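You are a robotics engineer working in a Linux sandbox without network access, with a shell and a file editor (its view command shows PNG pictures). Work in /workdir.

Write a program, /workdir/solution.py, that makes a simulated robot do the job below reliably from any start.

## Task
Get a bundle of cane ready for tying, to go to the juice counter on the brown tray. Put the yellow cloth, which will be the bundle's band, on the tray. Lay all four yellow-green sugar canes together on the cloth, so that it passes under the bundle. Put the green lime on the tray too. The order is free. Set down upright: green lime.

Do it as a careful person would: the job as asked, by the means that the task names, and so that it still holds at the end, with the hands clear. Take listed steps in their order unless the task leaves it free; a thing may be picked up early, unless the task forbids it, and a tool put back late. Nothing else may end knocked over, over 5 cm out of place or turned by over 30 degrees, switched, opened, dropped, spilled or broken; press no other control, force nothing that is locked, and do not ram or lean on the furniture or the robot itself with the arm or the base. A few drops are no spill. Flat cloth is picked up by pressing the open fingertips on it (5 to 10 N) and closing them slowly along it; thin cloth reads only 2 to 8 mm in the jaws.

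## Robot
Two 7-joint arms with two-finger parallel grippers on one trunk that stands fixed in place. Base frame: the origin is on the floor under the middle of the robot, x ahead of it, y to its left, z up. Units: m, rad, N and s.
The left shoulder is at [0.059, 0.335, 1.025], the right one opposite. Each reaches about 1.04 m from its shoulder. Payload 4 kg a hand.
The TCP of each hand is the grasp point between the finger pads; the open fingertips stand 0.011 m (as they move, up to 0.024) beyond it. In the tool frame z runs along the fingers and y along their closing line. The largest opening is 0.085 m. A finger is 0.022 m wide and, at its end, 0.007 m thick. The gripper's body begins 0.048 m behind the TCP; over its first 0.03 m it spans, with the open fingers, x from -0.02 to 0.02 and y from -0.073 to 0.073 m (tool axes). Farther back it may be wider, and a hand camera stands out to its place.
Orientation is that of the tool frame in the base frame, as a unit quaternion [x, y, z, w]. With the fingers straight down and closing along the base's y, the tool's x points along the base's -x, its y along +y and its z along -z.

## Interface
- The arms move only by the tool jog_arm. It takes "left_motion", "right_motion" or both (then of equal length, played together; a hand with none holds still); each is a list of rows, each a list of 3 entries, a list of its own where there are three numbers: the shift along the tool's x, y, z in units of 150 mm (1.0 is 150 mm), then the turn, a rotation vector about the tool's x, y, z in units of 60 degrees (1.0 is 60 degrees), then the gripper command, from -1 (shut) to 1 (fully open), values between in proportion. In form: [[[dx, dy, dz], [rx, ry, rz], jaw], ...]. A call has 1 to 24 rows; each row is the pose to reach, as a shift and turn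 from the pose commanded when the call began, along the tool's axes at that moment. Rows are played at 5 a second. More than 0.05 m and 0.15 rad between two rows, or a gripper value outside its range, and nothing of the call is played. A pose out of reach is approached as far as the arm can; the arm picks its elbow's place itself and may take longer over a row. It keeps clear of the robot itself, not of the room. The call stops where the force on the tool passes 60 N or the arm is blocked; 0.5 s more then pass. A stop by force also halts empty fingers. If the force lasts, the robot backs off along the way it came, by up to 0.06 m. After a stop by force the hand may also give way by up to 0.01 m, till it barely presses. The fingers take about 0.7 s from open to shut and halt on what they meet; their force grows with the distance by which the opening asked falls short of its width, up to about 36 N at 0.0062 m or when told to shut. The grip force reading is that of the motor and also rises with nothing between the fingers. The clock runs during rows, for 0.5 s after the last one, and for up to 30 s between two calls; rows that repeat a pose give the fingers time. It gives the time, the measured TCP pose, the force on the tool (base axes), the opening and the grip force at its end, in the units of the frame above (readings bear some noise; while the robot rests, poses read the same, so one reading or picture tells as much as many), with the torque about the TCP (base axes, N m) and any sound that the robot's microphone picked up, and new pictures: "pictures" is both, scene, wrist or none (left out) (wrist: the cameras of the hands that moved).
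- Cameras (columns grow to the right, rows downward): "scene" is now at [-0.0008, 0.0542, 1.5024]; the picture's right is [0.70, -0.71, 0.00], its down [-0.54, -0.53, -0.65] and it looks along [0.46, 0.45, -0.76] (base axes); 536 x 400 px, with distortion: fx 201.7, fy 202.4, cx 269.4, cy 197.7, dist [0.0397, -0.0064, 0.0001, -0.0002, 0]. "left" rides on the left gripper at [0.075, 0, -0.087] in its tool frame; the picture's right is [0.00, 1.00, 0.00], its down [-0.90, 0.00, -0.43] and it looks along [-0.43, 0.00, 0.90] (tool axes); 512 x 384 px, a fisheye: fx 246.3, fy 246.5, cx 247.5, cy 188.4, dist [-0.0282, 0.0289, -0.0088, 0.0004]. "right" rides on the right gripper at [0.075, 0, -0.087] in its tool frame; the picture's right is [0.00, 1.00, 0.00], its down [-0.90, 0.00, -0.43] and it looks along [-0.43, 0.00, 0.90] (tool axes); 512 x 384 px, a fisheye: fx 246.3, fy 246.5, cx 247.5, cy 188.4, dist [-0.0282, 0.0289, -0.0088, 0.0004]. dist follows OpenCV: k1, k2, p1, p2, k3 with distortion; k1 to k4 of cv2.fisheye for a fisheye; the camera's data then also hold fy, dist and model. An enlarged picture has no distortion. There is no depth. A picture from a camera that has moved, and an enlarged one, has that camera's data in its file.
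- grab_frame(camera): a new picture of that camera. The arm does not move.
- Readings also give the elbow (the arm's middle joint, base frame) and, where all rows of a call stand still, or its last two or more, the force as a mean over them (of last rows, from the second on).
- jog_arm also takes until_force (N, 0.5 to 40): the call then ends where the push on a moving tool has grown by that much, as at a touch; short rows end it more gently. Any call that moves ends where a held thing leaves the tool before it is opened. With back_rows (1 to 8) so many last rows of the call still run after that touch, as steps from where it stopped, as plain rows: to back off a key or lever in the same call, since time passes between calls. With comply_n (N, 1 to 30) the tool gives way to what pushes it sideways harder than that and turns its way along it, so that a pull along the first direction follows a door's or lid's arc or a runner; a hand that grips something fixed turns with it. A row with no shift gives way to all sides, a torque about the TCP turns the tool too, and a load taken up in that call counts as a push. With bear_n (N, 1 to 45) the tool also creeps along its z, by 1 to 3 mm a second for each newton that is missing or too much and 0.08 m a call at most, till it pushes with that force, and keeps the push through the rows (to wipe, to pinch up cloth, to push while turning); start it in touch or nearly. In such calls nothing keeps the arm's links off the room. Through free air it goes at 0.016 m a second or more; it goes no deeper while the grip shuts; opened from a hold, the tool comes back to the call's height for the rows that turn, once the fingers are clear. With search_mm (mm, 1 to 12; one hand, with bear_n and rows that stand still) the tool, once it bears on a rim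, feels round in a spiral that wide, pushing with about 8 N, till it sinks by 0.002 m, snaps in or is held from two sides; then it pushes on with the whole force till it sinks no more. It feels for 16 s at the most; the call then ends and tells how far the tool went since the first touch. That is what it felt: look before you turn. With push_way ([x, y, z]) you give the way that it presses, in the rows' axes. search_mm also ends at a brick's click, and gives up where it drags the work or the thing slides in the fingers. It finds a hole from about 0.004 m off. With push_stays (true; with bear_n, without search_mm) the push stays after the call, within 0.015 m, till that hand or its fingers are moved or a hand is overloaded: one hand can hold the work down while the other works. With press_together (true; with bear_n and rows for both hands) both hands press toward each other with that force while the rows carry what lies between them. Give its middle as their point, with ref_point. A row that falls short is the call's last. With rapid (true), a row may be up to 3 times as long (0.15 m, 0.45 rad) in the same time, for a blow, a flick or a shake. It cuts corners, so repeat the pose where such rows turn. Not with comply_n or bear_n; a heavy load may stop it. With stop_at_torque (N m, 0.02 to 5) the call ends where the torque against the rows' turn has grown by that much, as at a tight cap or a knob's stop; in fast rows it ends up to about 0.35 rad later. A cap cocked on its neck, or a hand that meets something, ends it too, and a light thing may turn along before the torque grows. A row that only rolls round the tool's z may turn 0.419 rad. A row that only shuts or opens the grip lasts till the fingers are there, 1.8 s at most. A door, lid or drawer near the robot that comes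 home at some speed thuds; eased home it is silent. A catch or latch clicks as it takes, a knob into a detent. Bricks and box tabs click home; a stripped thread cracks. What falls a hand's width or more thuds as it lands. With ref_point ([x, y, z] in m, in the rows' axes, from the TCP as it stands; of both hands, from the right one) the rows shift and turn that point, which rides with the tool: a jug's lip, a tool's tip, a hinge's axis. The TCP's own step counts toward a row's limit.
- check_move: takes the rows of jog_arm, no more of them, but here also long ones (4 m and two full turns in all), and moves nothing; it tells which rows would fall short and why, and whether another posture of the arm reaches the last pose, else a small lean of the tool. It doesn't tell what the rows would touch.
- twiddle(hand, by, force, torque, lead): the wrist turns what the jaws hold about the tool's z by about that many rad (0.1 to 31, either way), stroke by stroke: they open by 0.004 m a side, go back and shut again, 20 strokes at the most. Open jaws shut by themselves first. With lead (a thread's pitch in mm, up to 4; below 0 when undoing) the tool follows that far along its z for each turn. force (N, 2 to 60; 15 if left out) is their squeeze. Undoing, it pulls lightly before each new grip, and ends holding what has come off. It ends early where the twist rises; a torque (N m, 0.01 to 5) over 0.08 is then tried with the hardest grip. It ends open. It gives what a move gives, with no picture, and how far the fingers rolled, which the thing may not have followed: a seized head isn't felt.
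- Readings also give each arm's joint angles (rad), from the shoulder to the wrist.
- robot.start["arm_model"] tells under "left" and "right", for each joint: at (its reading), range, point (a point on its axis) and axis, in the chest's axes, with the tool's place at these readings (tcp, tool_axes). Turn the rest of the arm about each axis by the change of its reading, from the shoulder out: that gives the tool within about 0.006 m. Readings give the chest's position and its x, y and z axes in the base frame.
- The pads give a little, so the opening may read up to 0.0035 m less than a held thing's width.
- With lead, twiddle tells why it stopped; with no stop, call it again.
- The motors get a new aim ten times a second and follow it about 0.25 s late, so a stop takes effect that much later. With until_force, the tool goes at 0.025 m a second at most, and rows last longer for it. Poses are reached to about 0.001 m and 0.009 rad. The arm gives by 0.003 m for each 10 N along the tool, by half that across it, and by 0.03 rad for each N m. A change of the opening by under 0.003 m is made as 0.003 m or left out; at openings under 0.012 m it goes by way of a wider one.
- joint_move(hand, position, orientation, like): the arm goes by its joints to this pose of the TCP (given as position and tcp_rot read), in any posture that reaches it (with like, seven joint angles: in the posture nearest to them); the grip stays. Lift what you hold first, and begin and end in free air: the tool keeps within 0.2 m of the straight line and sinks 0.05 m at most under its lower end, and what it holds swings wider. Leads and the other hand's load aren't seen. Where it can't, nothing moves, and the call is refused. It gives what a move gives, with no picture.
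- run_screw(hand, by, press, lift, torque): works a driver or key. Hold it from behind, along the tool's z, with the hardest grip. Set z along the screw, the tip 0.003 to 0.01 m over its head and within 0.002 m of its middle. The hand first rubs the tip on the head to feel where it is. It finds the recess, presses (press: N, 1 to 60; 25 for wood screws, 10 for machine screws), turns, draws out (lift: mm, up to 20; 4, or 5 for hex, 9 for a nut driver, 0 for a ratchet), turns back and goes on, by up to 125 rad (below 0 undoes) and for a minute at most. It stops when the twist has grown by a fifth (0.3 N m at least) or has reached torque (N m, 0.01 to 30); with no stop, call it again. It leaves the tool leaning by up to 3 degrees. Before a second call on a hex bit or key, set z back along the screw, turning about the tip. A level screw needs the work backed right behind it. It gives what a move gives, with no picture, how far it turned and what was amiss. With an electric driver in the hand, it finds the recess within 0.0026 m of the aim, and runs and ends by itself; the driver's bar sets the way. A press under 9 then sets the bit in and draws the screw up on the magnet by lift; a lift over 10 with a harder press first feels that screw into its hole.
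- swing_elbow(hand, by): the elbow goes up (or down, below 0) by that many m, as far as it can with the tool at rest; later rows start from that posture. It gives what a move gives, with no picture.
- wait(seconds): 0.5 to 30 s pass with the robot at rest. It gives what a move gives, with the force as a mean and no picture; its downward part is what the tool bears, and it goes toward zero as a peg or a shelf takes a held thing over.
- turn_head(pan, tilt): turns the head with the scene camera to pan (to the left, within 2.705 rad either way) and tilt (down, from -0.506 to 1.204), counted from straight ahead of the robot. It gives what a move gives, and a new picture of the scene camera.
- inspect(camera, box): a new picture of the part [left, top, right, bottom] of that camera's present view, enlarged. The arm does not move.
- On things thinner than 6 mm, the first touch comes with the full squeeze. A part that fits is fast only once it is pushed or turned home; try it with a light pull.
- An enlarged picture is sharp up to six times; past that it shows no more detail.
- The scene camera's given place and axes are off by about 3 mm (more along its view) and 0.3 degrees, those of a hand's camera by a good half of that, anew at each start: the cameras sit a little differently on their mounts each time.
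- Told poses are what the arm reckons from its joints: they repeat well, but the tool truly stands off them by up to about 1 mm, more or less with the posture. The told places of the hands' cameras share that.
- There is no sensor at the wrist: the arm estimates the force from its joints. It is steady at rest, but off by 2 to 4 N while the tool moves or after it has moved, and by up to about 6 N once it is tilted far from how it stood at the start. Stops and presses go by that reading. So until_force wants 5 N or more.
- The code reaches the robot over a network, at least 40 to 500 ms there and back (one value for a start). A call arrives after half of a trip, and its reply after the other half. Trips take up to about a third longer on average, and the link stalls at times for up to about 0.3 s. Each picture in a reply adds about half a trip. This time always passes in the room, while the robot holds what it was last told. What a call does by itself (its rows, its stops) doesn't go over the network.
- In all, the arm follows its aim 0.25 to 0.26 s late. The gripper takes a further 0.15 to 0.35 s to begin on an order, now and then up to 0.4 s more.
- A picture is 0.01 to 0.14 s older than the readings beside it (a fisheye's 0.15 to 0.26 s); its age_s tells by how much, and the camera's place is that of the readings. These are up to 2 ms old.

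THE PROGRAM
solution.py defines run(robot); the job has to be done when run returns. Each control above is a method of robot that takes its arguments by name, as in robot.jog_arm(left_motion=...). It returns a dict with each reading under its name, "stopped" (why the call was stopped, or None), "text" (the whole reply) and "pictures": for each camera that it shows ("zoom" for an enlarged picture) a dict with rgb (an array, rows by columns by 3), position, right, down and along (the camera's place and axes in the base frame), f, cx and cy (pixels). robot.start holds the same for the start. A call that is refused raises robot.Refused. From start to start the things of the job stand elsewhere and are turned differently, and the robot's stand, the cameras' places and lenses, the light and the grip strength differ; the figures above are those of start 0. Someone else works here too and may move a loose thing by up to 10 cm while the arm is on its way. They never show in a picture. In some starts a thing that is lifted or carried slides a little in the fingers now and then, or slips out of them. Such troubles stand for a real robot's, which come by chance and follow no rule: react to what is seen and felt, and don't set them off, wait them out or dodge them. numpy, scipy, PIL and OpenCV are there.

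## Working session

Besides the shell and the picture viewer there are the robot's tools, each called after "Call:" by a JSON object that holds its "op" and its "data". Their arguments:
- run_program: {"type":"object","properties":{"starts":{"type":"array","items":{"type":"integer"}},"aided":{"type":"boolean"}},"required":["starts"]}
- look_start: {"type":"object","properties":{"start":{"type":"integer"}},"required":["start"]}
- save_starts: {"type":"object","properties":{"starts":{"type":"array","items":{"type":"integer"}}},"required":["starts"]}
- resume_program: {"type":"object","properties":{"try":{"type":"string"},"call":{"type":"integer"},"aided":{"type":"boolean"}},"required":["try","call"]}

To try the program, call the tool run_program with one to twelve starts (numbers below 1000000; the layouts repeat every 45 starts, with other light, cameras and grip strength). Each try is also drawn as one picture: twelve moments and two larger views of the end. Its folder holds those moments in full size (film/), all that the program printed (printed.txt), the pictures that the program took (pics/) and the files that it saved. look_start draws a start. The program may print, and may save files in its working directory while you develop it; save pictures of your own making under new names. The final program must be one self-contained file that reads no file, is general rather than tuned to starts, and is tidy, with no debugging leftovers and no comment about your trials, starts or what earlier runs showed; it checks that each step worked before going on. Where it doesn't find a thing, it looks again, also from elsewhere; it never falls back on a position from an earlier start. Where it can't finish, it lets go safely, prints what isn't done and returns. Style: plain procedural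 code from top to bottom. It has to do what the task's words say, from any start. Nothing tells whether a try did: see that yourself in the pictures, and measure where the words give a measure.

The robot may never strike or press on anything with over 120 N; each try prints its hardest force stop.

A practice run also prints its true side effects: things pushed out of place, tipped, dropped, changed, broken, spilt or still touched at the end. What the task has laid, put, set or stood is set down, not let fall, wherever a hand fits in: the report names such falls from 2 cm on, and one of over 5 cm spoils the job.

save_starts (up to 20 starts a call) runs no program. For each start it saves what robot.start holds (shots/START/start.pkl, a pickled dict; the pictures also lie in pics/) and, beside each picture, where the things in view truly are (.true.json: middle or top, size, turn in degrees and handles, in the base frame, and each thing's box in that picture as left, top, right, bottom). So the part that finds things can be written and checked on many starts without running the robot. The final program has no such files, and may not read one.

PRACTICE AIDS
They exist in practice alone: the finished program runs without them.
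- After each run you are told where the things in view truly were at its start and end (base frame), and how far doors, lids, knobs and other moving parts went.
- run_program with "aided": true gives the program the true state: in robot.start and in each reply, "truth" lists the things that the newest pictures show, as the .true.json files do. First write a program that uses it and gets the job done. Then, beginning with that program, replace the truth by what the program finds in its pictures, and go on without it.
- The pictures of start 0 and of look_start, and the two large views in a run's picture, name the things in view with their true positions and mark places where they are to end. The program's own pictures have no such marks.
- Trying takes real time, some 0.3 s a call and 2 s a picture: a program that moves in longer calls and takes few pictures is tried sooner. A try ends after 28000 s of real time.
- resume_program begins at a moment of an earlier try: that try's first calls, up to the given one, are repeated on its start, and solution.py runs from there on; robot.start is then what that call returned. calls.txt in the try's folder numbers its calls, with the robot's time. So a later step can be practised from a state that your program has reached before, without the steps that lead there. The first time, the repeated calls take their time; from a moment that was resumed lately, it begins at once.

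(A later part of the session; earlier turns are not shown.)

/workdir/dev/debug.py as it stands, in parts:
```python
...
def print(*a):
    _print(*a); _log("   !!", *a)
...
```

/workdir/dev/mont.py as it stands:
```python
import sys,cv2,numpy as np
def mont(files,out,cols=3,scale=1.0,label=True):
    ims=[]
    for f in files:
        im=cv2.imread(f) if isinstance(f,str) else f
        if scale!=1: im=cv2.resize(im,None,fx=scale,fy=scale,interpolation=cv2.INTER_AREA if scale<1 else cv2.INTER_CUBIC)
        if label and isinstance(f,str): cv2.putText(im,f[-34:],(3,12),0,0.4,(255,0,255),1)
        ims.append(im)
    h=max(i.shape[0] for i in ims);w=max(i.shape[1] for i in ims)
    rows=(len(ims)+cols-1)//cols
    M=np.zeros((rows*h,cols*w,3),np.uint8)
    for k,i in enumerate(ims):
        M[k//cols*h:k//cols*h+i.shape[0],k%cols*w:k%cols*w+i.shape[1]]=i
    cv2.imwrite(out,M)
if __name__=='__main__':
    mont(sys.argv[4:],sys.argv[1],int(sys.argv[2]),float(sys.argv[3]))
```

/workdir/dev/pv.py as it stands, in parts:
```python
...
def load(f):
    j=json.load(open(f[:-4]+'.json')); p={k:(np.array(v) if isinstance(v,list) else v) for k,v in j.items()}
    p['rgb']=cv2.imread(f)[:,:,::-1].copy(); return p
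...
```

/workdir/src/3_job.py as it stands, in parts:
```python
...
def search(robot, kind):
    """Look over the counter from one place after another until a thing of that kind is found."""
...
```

```bash
cd /workdir; cat > dev/last.sh <<'EOF'
#!/bin/bash
# montage of the last hand picture of each try of a run
cd /workdir; F=""
for d in runs/$1_start*; do F="$F $(ls $d/pics/*_left.png | tail -1)"; done
python3 dev/mont.py /tmp/m.png ${2:-2} ${3:-1.3} $F
EOF
sh dev/last.sh 013
```

```text
(no output)
```

View /tmp/m.png

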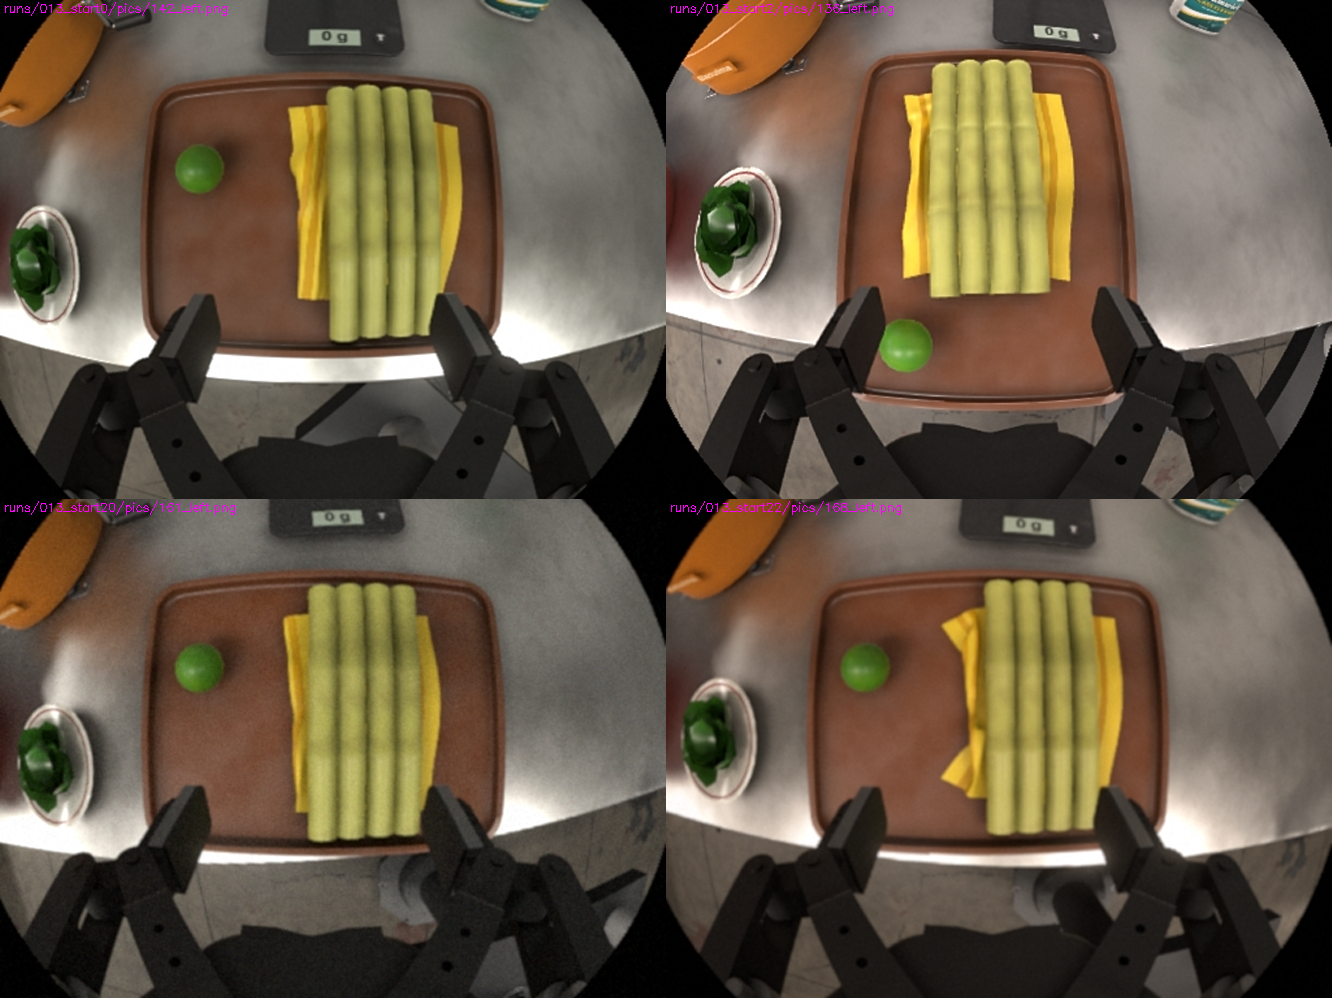

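View /workdir/runs/013_start20/film.png

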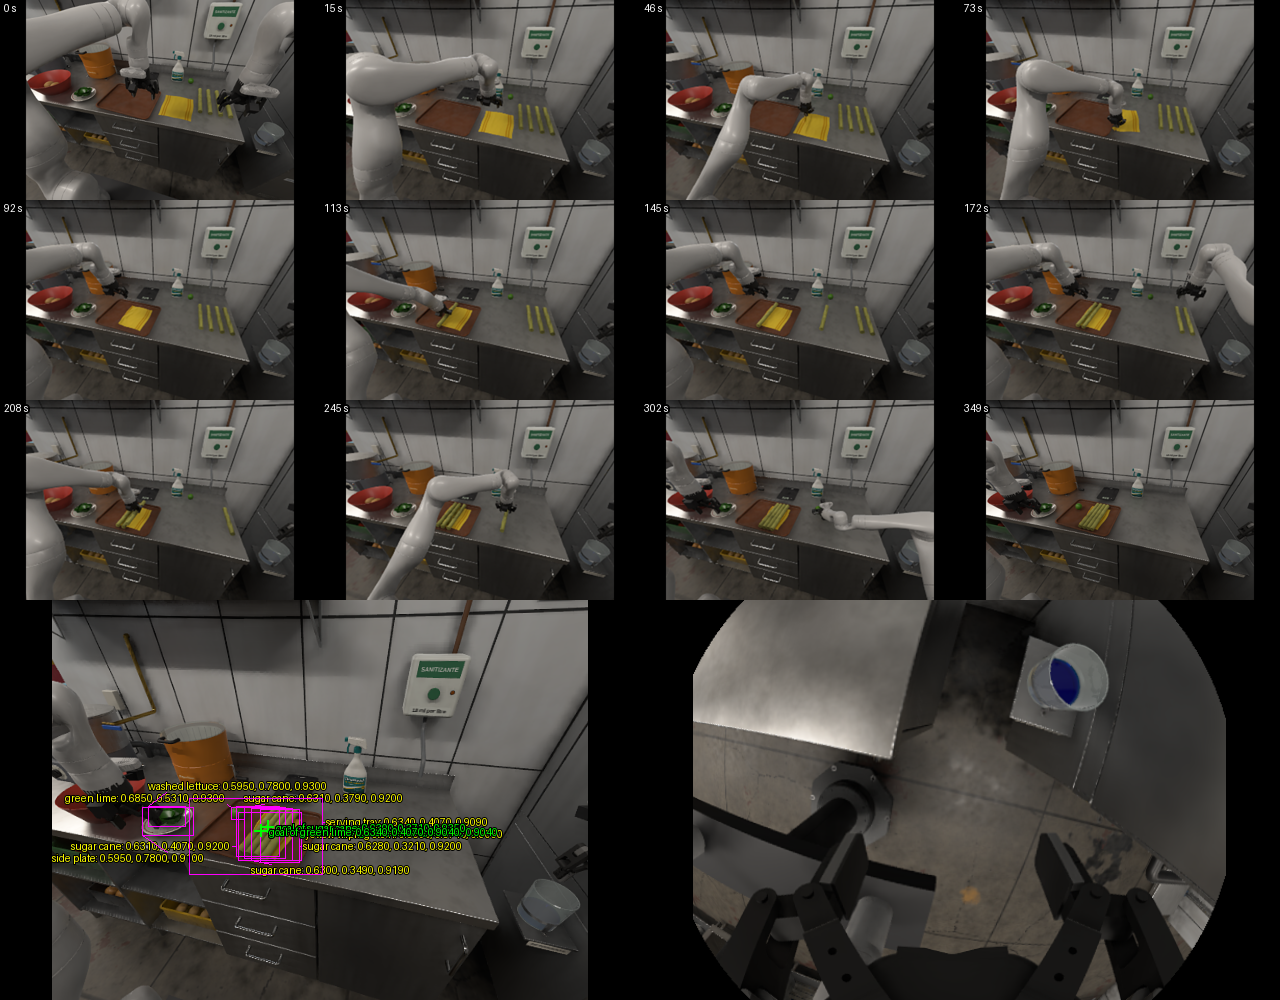

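```bash
cd /workdir && cat > dev/open.py <<'EOF'
import sys,re
for f in sys.argv[1:]:
    last=None; who=None; out=[]; acts=[]
    for l in open(f+'/log.txt'):
        if l[0].isdigit():
            w=l.split()[2]
            for k in ('slide','lift_corner','push_together','carry','roll_apart'):
                if w.startswith(k+'<') and (not acts or acts[-1]!=k): acts.append(k)
            n=l.split()[0]
        m=re.search(r"'lies_open': ([\d.]+)",l)
        if m and (m.group(1)!=last):
            out.append('%s@%s:%s'%('+'.join(acts),n,m.group(1))); last=m.group(1); acts=[]
    print(f,' '.join(out))
EOF
python3 dev/open.py runs/013_start*; grep -n -B8 -A4 '!! the left' runs/013_start0/log.txt | grep -v "@" | cut -c1-250; echo; grep -n -B8 -A4 '!! the right' runs/013_start2/log.txt | grep -v "@" | cut -c1-250
```

```text
runs/013_start0 @2:1.0 lift_corner@15:0.87 lift_corner@23:0.81 slide@28:0.9 carry@68:0.93 carry@79:0.94 carry+push_together@111:0.84
runs/013_start2 @2:1.0 slide+lift_corner@16:0.88 lift_corner@24:0.86 slide@29:0.94 carry@40:0.95 carry@72:0.97 carry@94:0.96 push_together@104:0.83
runs/013_start20 @3:1.0 slide+lift_corner@17:0.87 lift_corner@25:0.79 slide@30:0.87 carry@78:0.85 carry+push_together@105:0.74
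runs/013_start22 @3:1.0 slide+lift_corner@17:0.87 lift_corner@25:0.81 slide@30:0.86 carry@48:0.87 carry+push_together@132:0.81
100-50 135.8 bring<place_canes l p=[0.639, 0.411, 0.994] w=0.0521 F=[0.2, -2.5, 1.0] q=[-2.7, -0.7, -2.1, 1.3, -0.6, 1.2, -0.2] 
102-   # found_again (0.644 0.417 45|0.84 0.03)
103-51 138.0 bring<place_canes l p=[0.639, 0.412, 0.993] w=0.0521 F=[0.5, -1.5, 0.9] q=[-2.7, -0.7, -2.1, 1.3, -0.6, 1.2, -0.2] 
104-52 141.4 feel_to<grasp l p=[0.641, 0.414, 0.928] w=0.0521 F=[1.1, -2.0, 0.9] q=[-2.7, -0.8, -2.1, 1.4, -0.7, 1.0, -0.2] 
105-53 143.1 set_jaws<grasp<bring l p=[0.641, 0.414, 0.928] w=0.0271 F=[0.7, -2.2, 0.8] q=[-2.7, -0.8, -2.1, 1.4, -0.7, 1.0, -0.2] 
106-54 147.6 carry<bring l p=[0.296, 0.654, 0.974] w=0.0271 F=[1.4, -1.6, -1.8] q=[-3.1, -0.6, -1.5, 2.0, -0.9, 1.1, 1.1] 
108:   !! the left hand fell short; looking again
109-55 148.6 feel_to<let_go l p=[0.296, 0.654, 0.971] w=0.0271 F=[-0.3, -0.8, -1.2] q=[-3.1, -0.6, -1.5, 2.0, -0.9, 1.1, 1.1] 
110-56 149.9 set_jaws<let_go<run l p=[0.296, 0.654, 0.972] w=0.0475 F=[0.9, -0.2, 0.2] q=[-3.1, -0.6, -1.5, 2.0, -0.9, 1.1, 1.1] 
111-57 151.5 untwist<run l p=[0.28, 0.668, 1.022] w=0.0852 F=[1.2, -1.2, -1.1] q=[-3.1, -0.5, -1.5, 1.9, -0.8, 1.2, 1.0] 
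112-58 156.5 untwist<run<run l p=[0.201, 0.731, 1.11] w=0.0852 F=[1.4, 0.8, -0.5] q=[-1.5, 0.2, -0.2, 1.5, -0.0, 1.4, 0.5] 

86-   # found_again (0.807 -0.546 3|0.99 0.01)
87-43 126.5 bring<place_lime r p=[0.757, -0.502, 0.933] w=0.0685 F=[-0.8, 2.1, 2.2] q=[0.7, 1.1, 1.2, 1.7, 0.3, -0.1, -1.4] 
88-44 129.7 feel_to<grasp r p=[0.806, -0.544, 0.927] w=0.0685 F=[-0.5, 2.8, 3.3] q=[0.5, 1.1, 1.1, 1.6, 0.4, -0.1, -1.4] 
89-45 131.1 set_jaws<grasp<bring r p=[0.806, -0.545, 0.927] w=0.0485 F=[-0.8, 3.1, 3.1] q=[0.5, 1.1, 1.1, 1.6, 0.4, -0.1, -1.4] 
90-46 136.4 carry<bring r p=[0.764, -0.135, 0.973] w=0.0485 F=[1.0, 3.6, 0.8] q=[0.9, 0.9, 1.1, 1.9, 0.6, -0.8, -1.2] 
91-47 139.5 feel_to<carry r p=[0.765, -0.136, 0.927] w=0.0485 F=[-0.8, 3.2, 2.6] q=[0.9, 1.1, 1.1, 1.9, 0.5, -0.9, -1.2] row 11 (right hand): TOUCH
92-48 140.8 set_jaws<carry<bring r p=[0.764, -0.135, 0.927] w=0.0680 F=[-1.4, 3.4, 2.8] q=[0.9, 1.1, 1.1, 1.9, 0.5, -0.9, -1.2] 
93-49 145.3 untwist<run r p=[0.378, -0.606, 1.111] w=0.0848 F=[0.5, 0.9, -0.2] q=[0.3, 0.4, 1.6, 1.5, 2.6, -1.6, -2.1] 
94:   !! the right arm keeps its posture: it found no way there; nothing moved
95-50 146.7 look_at_tray<g l p=[0.8, 0.197, 1.122] w=0.0853 F=[0.5, 1.7, -1.4] q=[-0.1, 0.9, -0.5, 0.5, 0.1, 1.3, 0.6] 
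97-   # look_at_tray T (0.875 0.126 -44|0.55 0.00) C (0.910 0.102 41|0.80 0.07) area 0.81 L (0.765 -0.136 15|0.99 0.01) K (0.949 0.145 -44|0.91 0.09) (0.517 -0.411 -45|0.61 0.01) (0.429 -0.495 -45|0.99 0.01) band [0.908 0.103 0.108] B (0.866 -0.394 -
98-   # plan_carry left h=-0.74 t=0.58 s=1.3 room=0.200 (0.825 0.279 0|0.00 0.00)
```

```bash
cd /workdir && grep -v "@" runs/013_start0/log.txt | sed -n 1,125p | cut -c1-190 | sed -e 's/ F=\[[^]]*\]//g' | grep -v "# found_again\|# look_at"
```

```text
/workdir/runs/013_start0
1 4.6 search<run l p=[0.2, 0.73, 1.11] w=0.0852 q=[-0.8, 0.2, 0.6, 1.5, -0.2, 1.4, 0.6] r p=[0.463, -0.198, 1.11] w=0.0852 q=[0.8, 0.2, 0.6, 1.5, -0.2
2 6.0 search<run<run 
   # find_fixtures (0.753 0.477 45|0.00 0.00)
   # note_unknown T None C (0.460 0.461 43|0.99 0.01) area 1.02 L (0.823 0.575 -0|1.00 0.00) K (0.646 0.424 45|1.00 0.00) (0.692 0.377 45|1.00 0.00) (0.780 0.289 45|1.00 0.00) (0.738 0.330 4
3 9.2 search<look_at_tray l p=[0.2, 0.732, 1.11] w=0.0852 q=[-0.8, 0.2, 0.6, 1.5, -0.2, 1.4, 0.6] r p=[0.461, -0.198, 1.11] w=0.0852 q=[0.8, 0.2, 0.6,
4 10.4 search<look_at_tray<g 
   # note_unknown T None C (0.460 0.461 43|0.99 0.01) area 1.02 L (0.823 0.575 -0|1.00 0.00) K (0.646 0.424 45|1.00 0.00) (0.692 0.377 45|1.00 0.00) (0.780 0.289 45|1.00 0.00) (0.738 0.330 4
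5 13.1 search<look_at_tray l p=[0.201, 0.731, 1.11] w=0.0852 q=[-0.8, 0.2, 0.6, 1.5, -0.2, 1.4, 0.6] r p=[0.463, -0.198, 1.11] w=0.0852 q=[0.8, 0.2, 0.
6 15.2 look<search l p=[0.234, 0.601, 1.2] w=0.0852 q=[-0.8, -0.4, 0.1, 1.8, 0.1, 1.1, -0.1] 
   # note_unknown T (0.226 0.706 -45|0.95 0.00) C (0.460 0.461 43|0.99 0.01) area 1.02 L (0.823 0.575 -0|1.00 0.00) K (0.646 0.424 45|1.00 0.00) (0.692 0.377 45|1.00 0.00) (0.780 0.289 45|1.
7 18.5 look_at_tray<g l p=[0.177, 0.658, 1.129] w=0.0852 q=[-0.6, -0.3, 0.6, 1.9, -0.0, 1.1, 0.5] 
8 21.9 look<place_cloth l p=[0.418, 0.414, 1.095] w=0.0852 q=[-0.6, -0.1, -0.5, 1.9, 0.3, 1.0, -0.9] 
9 24.2 look<lift_corner l p=[0.449, 0.553, 1.003] w=0.0852 q=[-0.8, 0.3, -0.4, 1.7, 0.2, 1.0, -0.4] 
10 26.1 press_on<lift_corner l p=[0.458, 0.56, 0.946] w=0.0305 q=[-0.7, 0.4, -0.3, 1.8, 0.2, 0.9, -0.5] 
11 28.2 feel_to<press_on l p=[0.458, 0.562, 0.926] w=0.0305 q=[-0.7, 0.4, -0.3, 1.8, 0.2, 0.8, -0.5] row 6 (left hand): TOUCH p
12 30.4 lift_corner<place_cloth l p=[0.459, 0.562, 0.926] w=0.0019 q=[-0.7, 0.4, -0.3, 1.8, 0.2, 0.8, -0.5] 
13 33.9 lift_corner<place_cloth l p=[0.403, 0.634, 0.942] w=0.0019 q=[-0.9, 0.4, -0.3, 1.8, 0.2, 0.9, -0.2] 
14 35.1 set_jaws<lift_corner<place_cloth l p=[0.403, 0.635, 0.942] w=0.0348 q=[-0.9, 0.4, -0.3, 1.8, 0.2, 0.9, -0.2] 
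15 38.1 look_at_tray<g l p=[0.178, 0.658, 1.127] w=0.0852 q=[-1.4, -0.2, 0.1, 1.9, -0.3, 1.1, 0.8] 
16 41.3 look<place_cloth l p=[0.404, 0.502, 1.095] w=0.0852 q=[-1.3, -0.1, -0.9, 1.9, 0.0, 0.9, -0.4] 
17 43.5 look<lift_corner l p=[0.34, 0.497, 1.002] w=0.0852 q=[-1.3, 0.0, -0.8, 2.0, 0.1, 1.0, -0.3] 
18 45.4 press_on<lift_corner l p=[0.357, 0.497, 0.946] w=0.0305 q=[-1.2, 0.2, -0.9, 2.1, 0.3, 0.8, -0.6] 
19 47.3 feel_to<press_on l p=[0.358, 0.498, 0.926] w=0.0305 q=[-1.2, 0.2, -0.8, 2.1, 0.4, 0.7, -0.7] row 6 (left hand): TOUCH p
20 50.2 lift_corner<place_cloth l p=[0.359, 0.498, 0.927] w=0.0019 q=[-1.2, 0.2, -0.8, 2.1, 0.3, 0.7, -0.6] 
21 53.9 lift_corner<place_cloth l p=[0.272, 0.545, 0.944] w=0.0019 q=[-1.5, 0.1, -0.7, 2.2, 0.1, 0.8, -0.1] 
22 55.4 set_jaws<lift_corner<place_cloth l p=[0.272, 0.545, 0.944] w=0.0353 q=[-1.5, 0.1, -0.7, 2.2, 0.1, 0.8, -0.1] 
23 58.2 look_at_tray<g l p=[0.18, 0.658, 1.128] w=0.0847 q=[-1.7, -0.2, -0.2, 1.8, -0.3, 1.2, 0.8] 
24 61.0 look<place_cloth l p=[0.334, 0.512, 1.094] w=0.0847 q=[-1.7, -0.4, -0.7, 2.0, -0.4, 1.0, 0.3] 
25 63.6 press_on<slide l p=[0.307, 0.588, 0.952] w=0.0000 q=[-1.6, 0.3, -1.0, 2.0, 0.3, 0.8, -0.3] 
26 65.6 feel_to<press_on l p=[0.307, 0.588, 0.931] w=0.0000 q=[-1.6, 0.3, -0.9, 2.1, 0.4, 0.8, -0.4] row 6 (left hand): TOUCH p
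27 68.7 slide<place_cloth l p=[0.207, 0.721, 0.931] w=0.0000 q=[-1.9, 0.4, -0.9, 1.9, 0.4, 0.8, 0.1] 
28 71.6 look_at_tray<g l p=[0.179, 0.658, 1.127] w=0.0852 q=[-2.4, -0.2, -0.7, 1.8, -0.5, 1.3, 1.0] 
   # plan_carry left h=0.00 t=1.06 s=0.8 room=0.025 (0.514 0.535 0|0.00 0.00)
   # plan_carry left h=0.00 t=1.06 s=0.8 room=0.025 (0.514 0.535 0|0.00 0.00)
29 76.6 bring<place_lime l p=[0.699, 0.574, 1.045] w=0.0852 q=[-1.2, 0.7, -1.0, 1.7, -0.1, -0.0, 0.8] 
   # plan_carry left h=-0.01 t=1.04 s=0.8 room=0.020 (0.515 0.533 0|0.00 0.00)
30 79.2 bring<place_lime l p=[0.77, 0.566, 0.973] w=0.0679 q=[-0.9, 0.9, -0.8, 1.6, -0.1, -0.1, 0.8] 
31 80.7 bring<place_lime l p=[0.771, 0.567, 0.973] w=0.0679 q=[-0.9, 0.9, -0.8, 1.6, -0.1, -0.1, 0.8] 
32 83.9 feel_to<grasp l p=[0.816, 0.565, 0.926] w=0.0679 q=[-0.8, 1.0, -0.7, 1.5, -0.1, -0.1, 0.8] 
33 85.4 set_jaws<grasp<bring l p=[0.816, 0.565, 0.927] w=0.0487 q=[-0.8, 1.0, -0.7, 1.5, -0.1, -0.1, 0.8] 
34 89.3 carry<bring l p=[0.514, 0.533, 0.974] w=0.0487 q=[-1.1, 0.4, -0.8, 2.5, -0.3, -0.7, 0.5] 
35 92.5 feel_to<carry l p=[0.515, 0.532, 0.927] w=0.0487 q=[-1.0, 0.6, -0.8, 2.5, -0.3, -1.0, 0.5] row 11 (left hand): TOUCH 
36 93.8 set_jaws<carry<bring l p=[0.514, 0.533, 0.927] w=0.0679 q=[-1.0, 0.6, -0.8, 2.5, -0.3, -1.0, 0.5] 
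37 98.0 untwist<run l p=[0.2, 0.729, 1.111] w=0.0852 q=[-2.1, 0.4, -1.2, 1.5, 0.3, 1.4, 0.2] 
38 101.4 untwist<run<run l p=[0.2, 0.731, 1.11] w=0.0852 q=[-1.5, 0.2, -0.2, 1.5, -0.0, 1.4, 0.5] 
39 103.3 look_at_tray<g l p=[0.181, 0.655, 1.129] w=0.0852 q=[-1.6, -0.2, -0.1, 1.9, -0.3, 1.2, 0.8] 
   # plan_carry left h=0.41 t=0.30 s=1.5 room=0.103 (0.170 0.821 0|0.00 0.00)
   # plan_carry left h=0.41 t=0.30 s=1.5 room=0.103 (0.170 0.821 0|0.00 0.00)
40 107.0 bring<place_lime l p=[0.508, 0.53, 1.098] w=0.0852 q=[-1.0, 0.3, -0.7, 1.5, 0.2, 1.2, -0.2] 
   # plan_carry left h=0.41 t=0.30 s=1.5 room=0.103 (0.170 0.821 0|0.00 0.00)
41 109.2 bring<place_lime l p=[0.512, 0.532, 0.993] w=0.0679 q=[-0.9, 0.4, -0.7, 1.7, 0.4, 0.8, -0.3] 
42 110.6 bring<place_lime l p=[0.513, 0.532, 0.993] w=0.0679 q=[-0.9, 0.4, -0.7, 1.7, 0.4, 0.9, -0.3] 
43 114.2 feel_to<grasp l p=[0.514, 0.532, 0.927] w=0.0679 q=[-0.9, 0.5, -0.6, 1.8, 0.5, 0.7, -0.4] 
44 115.8 set_jaws<grasp<bring l p=[0.514, 0.532, 0.928] w=0.0487 q=[-0.9, 0.5, -0.6, 1.8, 0.5, 0.7, -0.4] 
45 120.5 carry<bring l p=[0.17, 0.822, 0.972] w=0.0487 q=[-1.6, 0.4, -0.3, 1.7, 0.2, 0.8, -0.2] 
   # moved_with_tray None
46 123.5 feel_to<carry l p=[0.169, 0.82, 0.932] w=0.0487 q=[-1.6, 0.4, -0.3, 1.8, 0.2, 0.6, -0.2] row 9 (left hand): TOUCH p
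47 124.8 set_jaws<carry<bring l p=[0.169, 0.82, 0.932] w=0.0679 q=[-1.6, 0.4, -0.3, 1.8, 0.2, 0.6, -0.2] 
48 127.7 look_at_tray<g l p=[0.182, 0.657, 1.129] w=0.0852 q=[-1.9, -0.2, -0.3, 1.8, -0.4, 1.2, 0.9] 
   # plan_carry left h=0.79 t=0.30 s=1.5 room=0.036 (0.225 0.708 45|0.00 0.00)
49 133.0 bring<place_canes l p=[0.638, 0.416, 1.096] w=0.0852 q=[-2.7, -0.7, -2.0, 1.1, -0.5, 1.4, -0.3] 
   # plan_carry left h=0.79 t=0.30 s=1.5 room=0.040 (0.225 0.708 45|0.00 0.00)
50 135.8 bring<place_canes l p=[0.639, 0.411, 0.994] w=0.0521 q=[-2.7, -0.7, -2.1, 1.3, -0.6, 1.2, -0.2] 
51 138.0 bring<place_canes l p=[0.639, 0.412, 0.993] w=0.0521 q=[-2.7, -0.7, -2.1, 1.3, -0.6, 1.2, -0.2] 
52 141.4 feel_to<grasp l p=[0.641, 0.414, 0.928] w=0.0521 q=[-2.7, -0.8, -2.1, 1.4, -0.7, 1.0, -0.2] 
53 143.1 set_jaws<grasp<bring l p=[0.641, 0.414, 0.928] w=0.0271 q=[-2.7, -0.8, -2.1, 1.4, -0.7, 1.0, -0.2] 
54 147.6 carry<bring l p=[0.296, 0.654, 0.974] w=0.0271 q=[-3.1, -0.6, -1.5, 2.0, -0.9, 1.1, 1.1] 
   !! the left hand fell short; looking again
55 148.6 feel_to<let_go l p=[0.296, 0.654, 0.971] w=0.0271 q=[-3.1, -0.6, -1.5, 2.0, -0.9, 1.1, 1.1] 
56 149.9 set_jaws<let_go<run l p=[0.296, 0.654, 0.972] w=0.0475 q=[-3.1, -0.6, -1.5, 2.0, -0.9, 1.1, 1.1] 
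57 151.5 untwist<run l p=[0.28, 0.668, 1.022] w=0.0852 q=[-3.1, -0.5, -1.5, 1.9, -0.8, 1.2, 1.0] 
58 156.5 untwist<run<run l p=[0.201, 0.731, 1.11] w=0.0852 q=[-1.5, 0.2, -0.2, 1.5, -0.0, 1.4, 0.5] 
59 158.4 look_at_tray<g l p=[0.18, 0.655, 1.128] w=0.0852 q=[-1.6, -0.2, -0.1, 1.9, -0.3, 1.1, 0.8] 
   # plan_carry left h=0.79 t=0.30 s=1.5 room=0.268 (0.225 0.708 45|0.00 0.00)
60 161.2 bring<place_canes l p=[0.294, 0.646, 1.103] w=0.0852 q=[-1.4, -0.0, -0.4, 1.7, -0.1, 1.1, 0.2] 
   # plan_carry left h=0.79 t=0.30 s=1.5 room=0.270 (0.225 0.708 45|0.00 0.00)
61 163.4 bring<place_canes l p=[0.295, 0.65, 0.996] w=0.0523 q=[-1.3, 0.1, -0.4, 2.0, -0.0, 0.8, 0.2] 
62 165.1 bring<place_canes l p=[0.297, 0.651, 0.998] w=0.0523 q=[-1.3, 0.1, -0.4, 2.0, -0.0, 0.8, 0.2] 
63 168.6 feel_to<grasp l p=[0.3, 0.653, 0.932] w=0.0523 q=[-1.3, 0.2, -0.4, 2.1, 0.1, 0.5, 0.1] 
64 170.1 set_jaws<grasp<bring l p=[0.3, 0.653, 0.932] w=0.0271 q=[-1.3, 0.2, -0.4, 2.1, 0.1, 0.5, 0.1] 
65 172.7 carry<bring l p=[0.222, 0.704, 0.978] w=0.0271 q=[-1.6, 0.2, -0.3, 2.0, -0.1, 0.7, 0.5] 
   # moved_with_tray None
66 175.9 feel_to<carry l p=[0.222, 0.705, 0.933] w=0.0271 q=[-1.6, 0.2, -0.4, 2.1, -0.1, 0.6, 0.5] row 10 (left hand): TOUCH 
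67 177.4 set_jaws<carry<bring l p=[0.222, 0.705, 0.933] w=0.0528 q=[-1.6, 0.2, -0.4, 2.1, -0.1, 0.6, 0.5] 
68 179.9 look_at_tray<g l p=[0.181, 0.655, 1.128] w=0.0852 q=[-1.8, -0.2, -0.2, 1.8, -0.4, 1.2, 0.8] 
   # plan_carry left h=0.78 t=0.30 s=1.5 room=0.038 (0.254 0.679 45|0.00 0.00)
69 185.5 bring<place_canes l p=[0.683, 0.364, 1.097] w=0.0852 q=[-0.3, 0.8, -0.9, 0.8, 0.9, 1.6, -1.1] 
   # plan_carry left h=0.79 t=0.30 s=1.5 room=0.039 (0.254 0.679 45|0.00 0.00)
70 188.2 bring<place_canes l p=[0.685, 0.365, 0.993] w=0.0523 q=[-0.4, 0.8, -0.9, 1.1, 0.9, 1.4, -1.3] 
71 190.1 bring<place_canes l p=[0.685, 0.364, 0.993] w=0.0523 q=[-0.4, 0.8, -0.9, 1.1, 0.9, 1.4, -1.3] 
72 193.6 feel_to<grasp l p=[0.687, 0.367, 0.928] w=0.0523 q=[-0.4, 0.9, -0.9, 1.2, 1.0, 1.2, -1.4] 
73 195.1 set_jaws<grasp<bring l p=[0.687, 0.367, 0.928] w=0.0271 q=[-0.4, 0.9, -0.9, 1.2, 1.0, 1.2, -1.4] 
74 200.5 carry<bring l p=[0.25, 0.674, 0.976] w=0.0271 q=[-2.2, 0.5, -1.5, 2.0, 0.7, 0.9, -0.4] 
   # moved_with_tray None
75 203.8 feel_to<carry l p=[0.252, 0.676, 0.934] w=0.0271 q=[-2.1, 0.6, -1.4, 2.1, 0.8, 0.8, -0.5] row 10 (left hand): TOUCH 
76 205.4 set_jaws<carry<bring l p=[0.252, 0.676, 0.934] w=0.0348 q=[-2.1, 0.6, -1.4, 2.1, 0.8, 0.8, -0.5] 
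77 207.7 untwist<run l p=[0.2, 0.73, 1.11] w=0.0852 q=[-2.2, 0.6, -1.6, 1.5, 0.6, 1.5, -0.1] 
78 212.1 untwist<run<run l p=[0.2, 0.731, 1.11] w=0.0852 q=[-1.5, 0.2, -0.2, 1.5, -0.0, 1.4, 0.5] 
79 214.0 look_at_tray<g l p=[0.181, 0.656, 1.128] w=0.0852 q=[-1.6, -0.2, -0.1, 1.9, -0.3, 1.1, 0.8] 
   # plan_carry left h=0.78 t=0.40 s=1.4 room=0.091 (0.283 0.650 45|0.00 0.00)
```

```bash
cd /workdir && python3 - <<'EOF'
import pickle,numpy as np
np.set_printoptions(precision=3,suppress=True)
for s in (0,4):
    st=pickle.load(open(f'shots/{s}/start.pkl','rb'))
    for h in ('left','right'):
        m=st['arm_model'][h]; print(s,h,{k:np.array(v).round(3).tolist() for k,v in m.items()})
    break
EOF
```

```text
Traceback (most recent call last):
  File "<stdin>", line 6, in <module>
numpy._core._exceptions._UFuncOutputCastingError: Cannot cast ufunc 'multiply' output from dtype('float64') to dtype('bool') with casting rule 'same_kind'
```

```bash
cd /workdir && for s in 20 2; do grep -B3 -A10 -m1 "push_together" runs/013_start$s/log.txt | sed -e "s/'corners': .*'own_corners'/own/" | cut -c1-330 | sed -e 's/ q=\[[^]]*\]//g'; echo; done; ls runs/013_start20/pics/*left.png | tail -14 | xargs -n1 basename | tr '\n' ' '; ls runs/013_start2/pics/*left.png | tail -4 | xargs -n1 basename| tr '\n' ' '; python3 - <<'EOF'
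import pickle,numpy as np
st=pickle.load(open(f'shots/0/start.pkl','rb'))
print(st['arm_model']['left'])
EOF
```

```text
   @ {'centre': [0.631, 0.378, 0.906], own: [[0.529, 0.412, 0.905], [0.511, 0.289, 0.906], [0.731, 0.273, 0.905], [0.738, 0.424, 0.904]], 'lies_open': 0.85}
   # look_at_tray T (0.636 0.411 86|0.53 0.00) C (0.647 0.375 67|0.20 0.16) area 0.2 L (0.979 -0.026 -1|1.00 0.00) K (0.627 0.311 -5|0.88 0.07) (0.630 0.357 -6|0.96 0.04) (0.634 0.397 -4|0.96 0.04) (0.635 0.432 -5|0.95 0.05) band [0.633 0.369 0.092] B (1.001 0.082 -1|0.00 0.00)
   # plan_carry right h=0.62 t=1.15 s=0.1 room=0.013 (0.768 0.058 0|0.00 0.00)
97 264.6 push_together<place_canes l p=[0.623, 0.279, 0.964] w=0.0000 F=[-0.3, -1.1, -0.9] 
98 266.4 feel_to<push_together l p=[0.622, 0.279, 0.935] w=0.0000 F=[0.5, 0.0, 0.5] 
99 268.1 push_together<place_canes l p=[0.624, 0.306, 0.936] w=0.0000 F=[0.6, -1.9, 0.4] 
100 269.3 push_together<place_canes l p=[0.624, 0.296, 0.935] w=0.0000 F=[0.0, 0.6, -0.8] 
101 271.6 push_together<place_canes l p=[0.636, 0.464, 0.965] w=0.0000 F=[1.0, 0.2, 0.9] 
102 273.6 feel_to<push_together l p=[0.637, 0.464, 0.935] w=0.0000 F=[0.1, 0.2, 1.3] 
103 275.5 push_together<place_canes l p=[0.633, 0.433, 0.936] w=0.0000 F=[-1.2, 1.1, -1.1] 
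104 276.6 push_together<place_canes l p=[0.635, 0.442, 0.936] w=0.0000 F=[1.4, -0.1, -0.4] 
105 279.0 look_at_tray<g l p=[0.566, 0.416, 1.128] w=0.0852 F=[0.8, 0.5, 0.4] 
   @ {'centre': [0.63, 0.371, 0.906], own: [[0.527, 0.403, 0.905], [0.513, 0.299, 0.906], [0.732, 0.279, 0.905], [0.736, 0.414, 0.905]], 'lies_open': 0.74}
   # look_at_tray T (0.636 0.410 85|0.58 0.00) C (0.645 0.372 22|0.16 0.24) area 0.17 L (0.979 -0.026 -1|1.00 0.00) K (0.632 0.410 -5|0.99 0.01) (0.631 0.379 -5|1.00 0.00) (0.631 0.349 -5|1.00 0.00) (0.629 0.321 -4|0.83 0.17) band [0.632 0.364 0.081] B (1.001 0.082 -1|0.00 0.00)

94 278.9 look_at_tray<g l p=[0.8, 0.196, 1.123] w=0.0853 F=[2.3, 2.2, -0.8] 
   @ {'centre': [0.907, 0.11, 0.906], own: [[0.915, 0.264, 0.905], [0.755, 0.124, 0.906], [0.902, -0.039, 0.905], [1.054, 0.11, 0.912]], 'lies_open': 0.96}
   # look_at_tray T (0.876 0.126 -44|0.47 0.00) C (0.911 0.107 42|0.35 0.07) area 0.35 L (0.827 0.278 0|0.89 0.04) K (0.868 0.061 -43|0.95 0.05) (0.899 0.092 -42|0.97 0.03) (0.928 0.121 -46|0.95 0.05) (0.953 0.150 -44|0.94 0.06) band [0.912 0.106 0.11 ] B (0.866 -0.394 -45|0.00 0.00)
95 282.1 push_together<place_canes l p=[0.837, 0.046, 0.966] w=0.0000 F=[0.1, 0.2, -1.1] 
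96 283.8 feel_to<push_together l p=[0.836, 0.047, 0.936] w=0.0000 F=[1.2, 1.9, -1.1] 
97 285.6 push_together<place_canes l p=[0.854, 0.065, 0.936] w=0.0000 F=[0.9, 0.5, -1.0] 
98 286.8 push_together<place_canes l p=[0.848, 0.057, 0.936] w=0.0000 F=[2.1, 1.7, -1.3] 
99 289.1 push_together<place_canes l p=[0.96, 0.187, 0.96] w=0.0000 F=[2.1, 3.4, -0.2] 
100 291.1 feel_to<push_together l p=[0.962, 0.188, 0.935] w=0.0000 F=[2.5, 3.6, 4.1] 
101 292.0 feel_to<push_together l p=[0.961, 0.187, 0.934] w=0.0000 F=[3.7, 3.9, 7.0] 
102 293.9 push_together<place_canes l p=[0.94, 0.168, 0.935] w=0.0000 F=[5.3, 6.0, 11.1] 
103 295.1 push_together<place_canes l p=[0.946, 0.173, 0.934] w=0.0000 F=[4.7, 4.0, 9.9] 
104 297.7 look_at_tray<g l p=[0.8, 0.194, 1.11] w=0.0853 F=[0.3, 2.2, -0.2] 
   @ {'centre': [0.9, 0.102, 0.906], own: [[0.876, 0.241, 0.905], [0.757, 0.12, 0.906], [0.914, -0.035, 0.905], [1.039, 0.104, 0.913]], 'lies_open': 0.83}

094_left.png 098_left.png 103_left.png 114_left.png 115_left.png 116_left.png 121_left.png 125_left.png 135_left.png 151_left.png 152_left.png 153_left.png 157_left.png 161_left.png 113_left.png 119_left.png 124_left.png 136_left.png {'at': [-0.20368, 0.0836, 0.37402, 1.39068, -0.03089, 1.67255, -2.56895], 'range': [[-3.05433, 3.05433], [-2.19911, 2.19911], [-3.05433, 3.05433], [0.03491, 2.53073], [-3.05433, 3.05433], [-2.04204, 2.04204], [-3.05433, 3.05433]], 'point': [[0.06, 0.33, -0.1284], [0.0589, 0.3353, 0.0], [0.0748, 0.3451, 0.2096], [0.0955, 0.3433, 0.4191], [0.2731, 0.4504, 0.4402], [0.3618, 0.5074, 0.451], [0.362, 0.5073, 0.2836]], 'axis': [[0.0, 0.0, -1.0], [-0.2023, 0.9793, 0.0], [0.0817, 0.0169, 0.9965], [-0.5448, 0.838, 0.0305], [0.8357, 0.5396, 0.1022], [-0.5424, 0.8401, -0.0002], [0.0006, 0.0001, -1.0]], 'slides': [False, False, False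, False, False, False, False], 'tcp': [0.362, 0.5073, 0.1415], 'tool_axes': [[-1.0, -0.0006, -0.0006], [-0.0006, 1.0, 0.0001], [0.0006, 0.0001, -1.0]]}
```

```bash
cd /workdir && F=""; for s in 20 22 0; do L=$(ls runs/013_start$s/pics/*_left.png | sed -n 2,14p); echo $L | xargs -n1 basename | tr '\n' ' '; echo; done; grep -v "@" runs/013_start20/log.txt | sed -n 18,52p | cut -c1-150
```

```text
005_left.png 006_left.png 012_left.png 013_left.png 015_left.png 023_left.png 025_left.png 026_left.png 034_left.png 036_left.png 041_left.png 043_left.png 044_left.png 
005_left.png 006_left.png 012_left.png 014_left.png 015_left.png 024_left.png 025_left.png 027_left.png 036_left.png 037_left.png 043_left.png 055_left.png 057_left.png 
006_left.png 007_left.png 009_left.png 010_left.png 018_left.png 020_left.png 021_left.png 030_left.png 031_left.png 037_left.png 038_left.png 040_left.png 052_left.png 
11 30.6 look<lift_corner l p=[0.681, 0.144, 1.003] w=0.0852 F=[0.1, -1.9, 0.7] q=[0.2, 0.8, -0.3, 0.9, 0.3, 1.4, -0.3] 
   # found_again (0.612 0.067 86|0.70 0.01)
12 32.2 press_on<lift_corner l p=[0.692, 0.142, 0.946] w=0.0300 F=[-0.8, -0.7, 0.5] q=[0.2, 0.8, -0.3, 0.9, 0.3, 1.3, -0.4] 
13 34.2 feel_to<press_on l p=[0.693, 0.141, 0.926] w=0.0300 F=[-1.0, -0.5, 0.7] q=[0.2, 0.8, -0.3, 1.0, 0.3, 1.2, -0.4] row 7 (left hand): TOUCH p
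14 45.5 lift_corner<place_cloth l p=[0.694, 0.141, 0.927] w=0.0029 F=[0.8, -0.7, 7.3] q=[0.2, 0.8, -0.3, 1.0, 0.3, 1.2, -0.4] 
15 48.9 lift_corner<place_cloth l p=[0.698, 0.23, 0.941] w=0.0024 F=[0.9, -0.8, -0.4] q=[0.0, 0.8, -0.3, 1.0, 0.2, 1.2, -0.2] 
16 50.2 set_jaws<lift_corner<place_cloth l p=[0.698, 0.23, 0.941] w=0.0355 F=[0.8, 0.1, -0.2] q=[0.0, 0.8, -0.3, 1.0, 0.2, 1.2, -0.2] 
17 53.0 look_at_tray<g l p=[0.567, 0.416, 1.128] w=0.0852 F=[2.1, -1.5, 1.6] q=[-0.5, 0.2, -0.3, 1.5, -0.1, 1.0, 0.3] 
   # look_at_tray T (0.637 0.412 86|0.88 0.00) C (0.663 0.107 17|0.86 0.14) area 0.76 L (0.979 -0.026 -1|1.00 0.00) K (0.753 -0.173 0|1.00 0.00) (0.75
18 56.0 look<place_cloth l p=[0.597, 0.136, 1.094] w=0.0852 F=[0.4, -0.5, 0.8] q=[0.2, 0.4, -0.4, 1.4, 0.4, 1.0, -0.6] 
   # found_again (0.658 0.126 15|0.85 0.15)
19 57.9 look<lift_corner l p=[0.554, 0.19, 1.002] w=0.0852 F=[-0.1, -1.2, -0.2] q=[0.0, 0.5, -0.4, 1.5, 0.2, 1.1, -0.4] 
   # found_again (0.660 0.121 16|0.68 0.12)
20 59.6 press_on<lift_corner l p=[0.566, 0.178, 0.946] w=0.0300 F=[-0.1, -0.4, 1.4] q=[0.0, 0.5, -0.4, 1.5, 0.3, 1.0, -0.5] 
21 61.4 feel_to<press_on l p=[0.567, 0.178, 0.926] w=0.0300 F=[1.0, -1.2, 0.6] q=[0.1, 0.6, -0.4, 1.6, 0.3, 0.9, -0.5] row 6 (left hand): TOUCH p
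22 72.8 lift_corner<place_cloth l p=[0.568, 0.178, 0.926] w=0.0024 F=[-0.3, -0.4, 6.7] q=[0.1, 0.6, -0.4, 1.5, 0.3, 0.9, -0.5] 
23 76.3 lift_corner<place_cloth l p=[0.544, 0.272, 0.942] w=0.0024 F=[0.7, -0.3, -0.4] q=[-0.2, 0.5, -0.4, 1.7, 0.2, 0.9, -0.3] 
24 77.7 set_jaws<lift_corner<place_cloth l p=[0.544, 0.272, 0.942] w=0.0353 F=[0.6, -0.3, -0.1] q=[-0.2, 0.5, -0.4, 1.7, 0.2, 0.9, -0.3] 
25 80.2 look_at_tray<g l p=[0.569, 0.418, 1.128] w=0.0852 F=[0.7, 0.1, 0.9] q=[-0.6, 0.2, -0.4, 1.5, -0.0, 1.1, 0.3] 
   # look_at_tray T (0.638 0.413 86|0.78 0.00) C (0.615 0.233 79|0.68 0.28) area 0.69 L (0.979 -0.026 -1|1.00 0.00) K (0.753 -0.173 0|1.00 0.00) (0.75
26 82.8 look<place_cloth l p=[0.557, 0.206, 1.094] w=0.0852 F=[0.3, -0.8, 0.4] q=[-0.1, 0.2, -0.5, 1.6, 0.3, 1.0, -0.4] 
   # found_again (0.612 0.233 80|0.75 0.21)
27 84.9 press_on<slide l p=[0.612, 0.268, 0.951] w=0.0000 F=[-1.0, -0.7, 0.2] q=[-0.2, 0.6, -0.5, 1.4, 0.3, 1.0, -0.3] 
28 86.7 feel_to<press_on l p=[0.613, 0.268, 0.932] w=0.0000 F=[-0.1, -0.1, 2.2] q=[-0.2, 0.6, -0.4, 1.4, 0.3, 1.0, -0.3] row 6 (left hand): TOUCH p
29 89.7 slide<place_cloth l p=[0.636, 0.438, 0.931] w=0.0000 F=[0.2, -1.2, 5.2] q=[-0.5, 0.7, -0.4, 1.3, 0.3, 1.0, 0.1] 
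30 92.0 look_at_tray<g l p=[0.569, 0.417, 1.125] w=0.0852 F=[1.3, -1.0, -0.6] q=[-0.7, 0.2, -0.6, 1.5, 0.0, 1.0, 0.2] 
   # look_at_tray T (0.636 0.411 85|0.60 0.00) C (0.630 0.346 87|0.83 0.15) area 0.84 L (0.979 -0.026 -1|1.00 0.00) K (0.753 -0.173 0|1.00 0.00) (0.75
   # plan_carry right h=0.32 t=1.10 s=0.7 room=0.007 (0.768 0.058 0|0.00 0.00)
   # plan_carry left h=0.00 t=0.60 s=1.2 room=0.084 (0.637 0.422 -5|0.00 0.00)
31 96.2 bring<place_canes l p=[0.687, -0.108, 1.089] w=0.0852 F=[1.2, 0.0, -0.3] q=[0.7, 0.9, -0.4, 0.6, 0.8, 1.3, -0.9] 
   # found_again (0.752 -0.107 -0|0.99 0.01)
   # plan_carry left h=-0.00 t=0.60 s=1.2 room=0.085 (0.637 0.422 -5|0.00 0.00)
32 98.7 bring<place_canes l p=[0.721, -0.106, 0.99] w=0.0523 F=[1.3, -1.0, 0.2] q=[0.6, 1.0, -0.3, 0.7, 0.8, 1.1, -1.0] 
   # found_again (0.754 -0.107 -0|0.84 0.01)
33 100.6 bring<place_canes l p=[0.724, -0.108, 0.99] w=0.0523 F=[0.6, 0.0, -0.7] q=[0.6, 1.0, -0.3, 0.7, 0.8, 1.1, -1.0] 
```

```bash
cd /workdir && A=runs/013_start20/pics; B=runs/013_start22/pics; C=runs/013_start0/pics; python3 dev/mont.py /tmp/m.png 4 0.85 $A/025_left.png $A/026_left.png $A/036_left.png $A/041_left.png $B/025_left.png $B/027_left.png $B/037_left.png $B/043_left.png $C/020_left.png $C/021_left.png $C/031_left.png $C/037_left.png
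```

```text
(no output)
```

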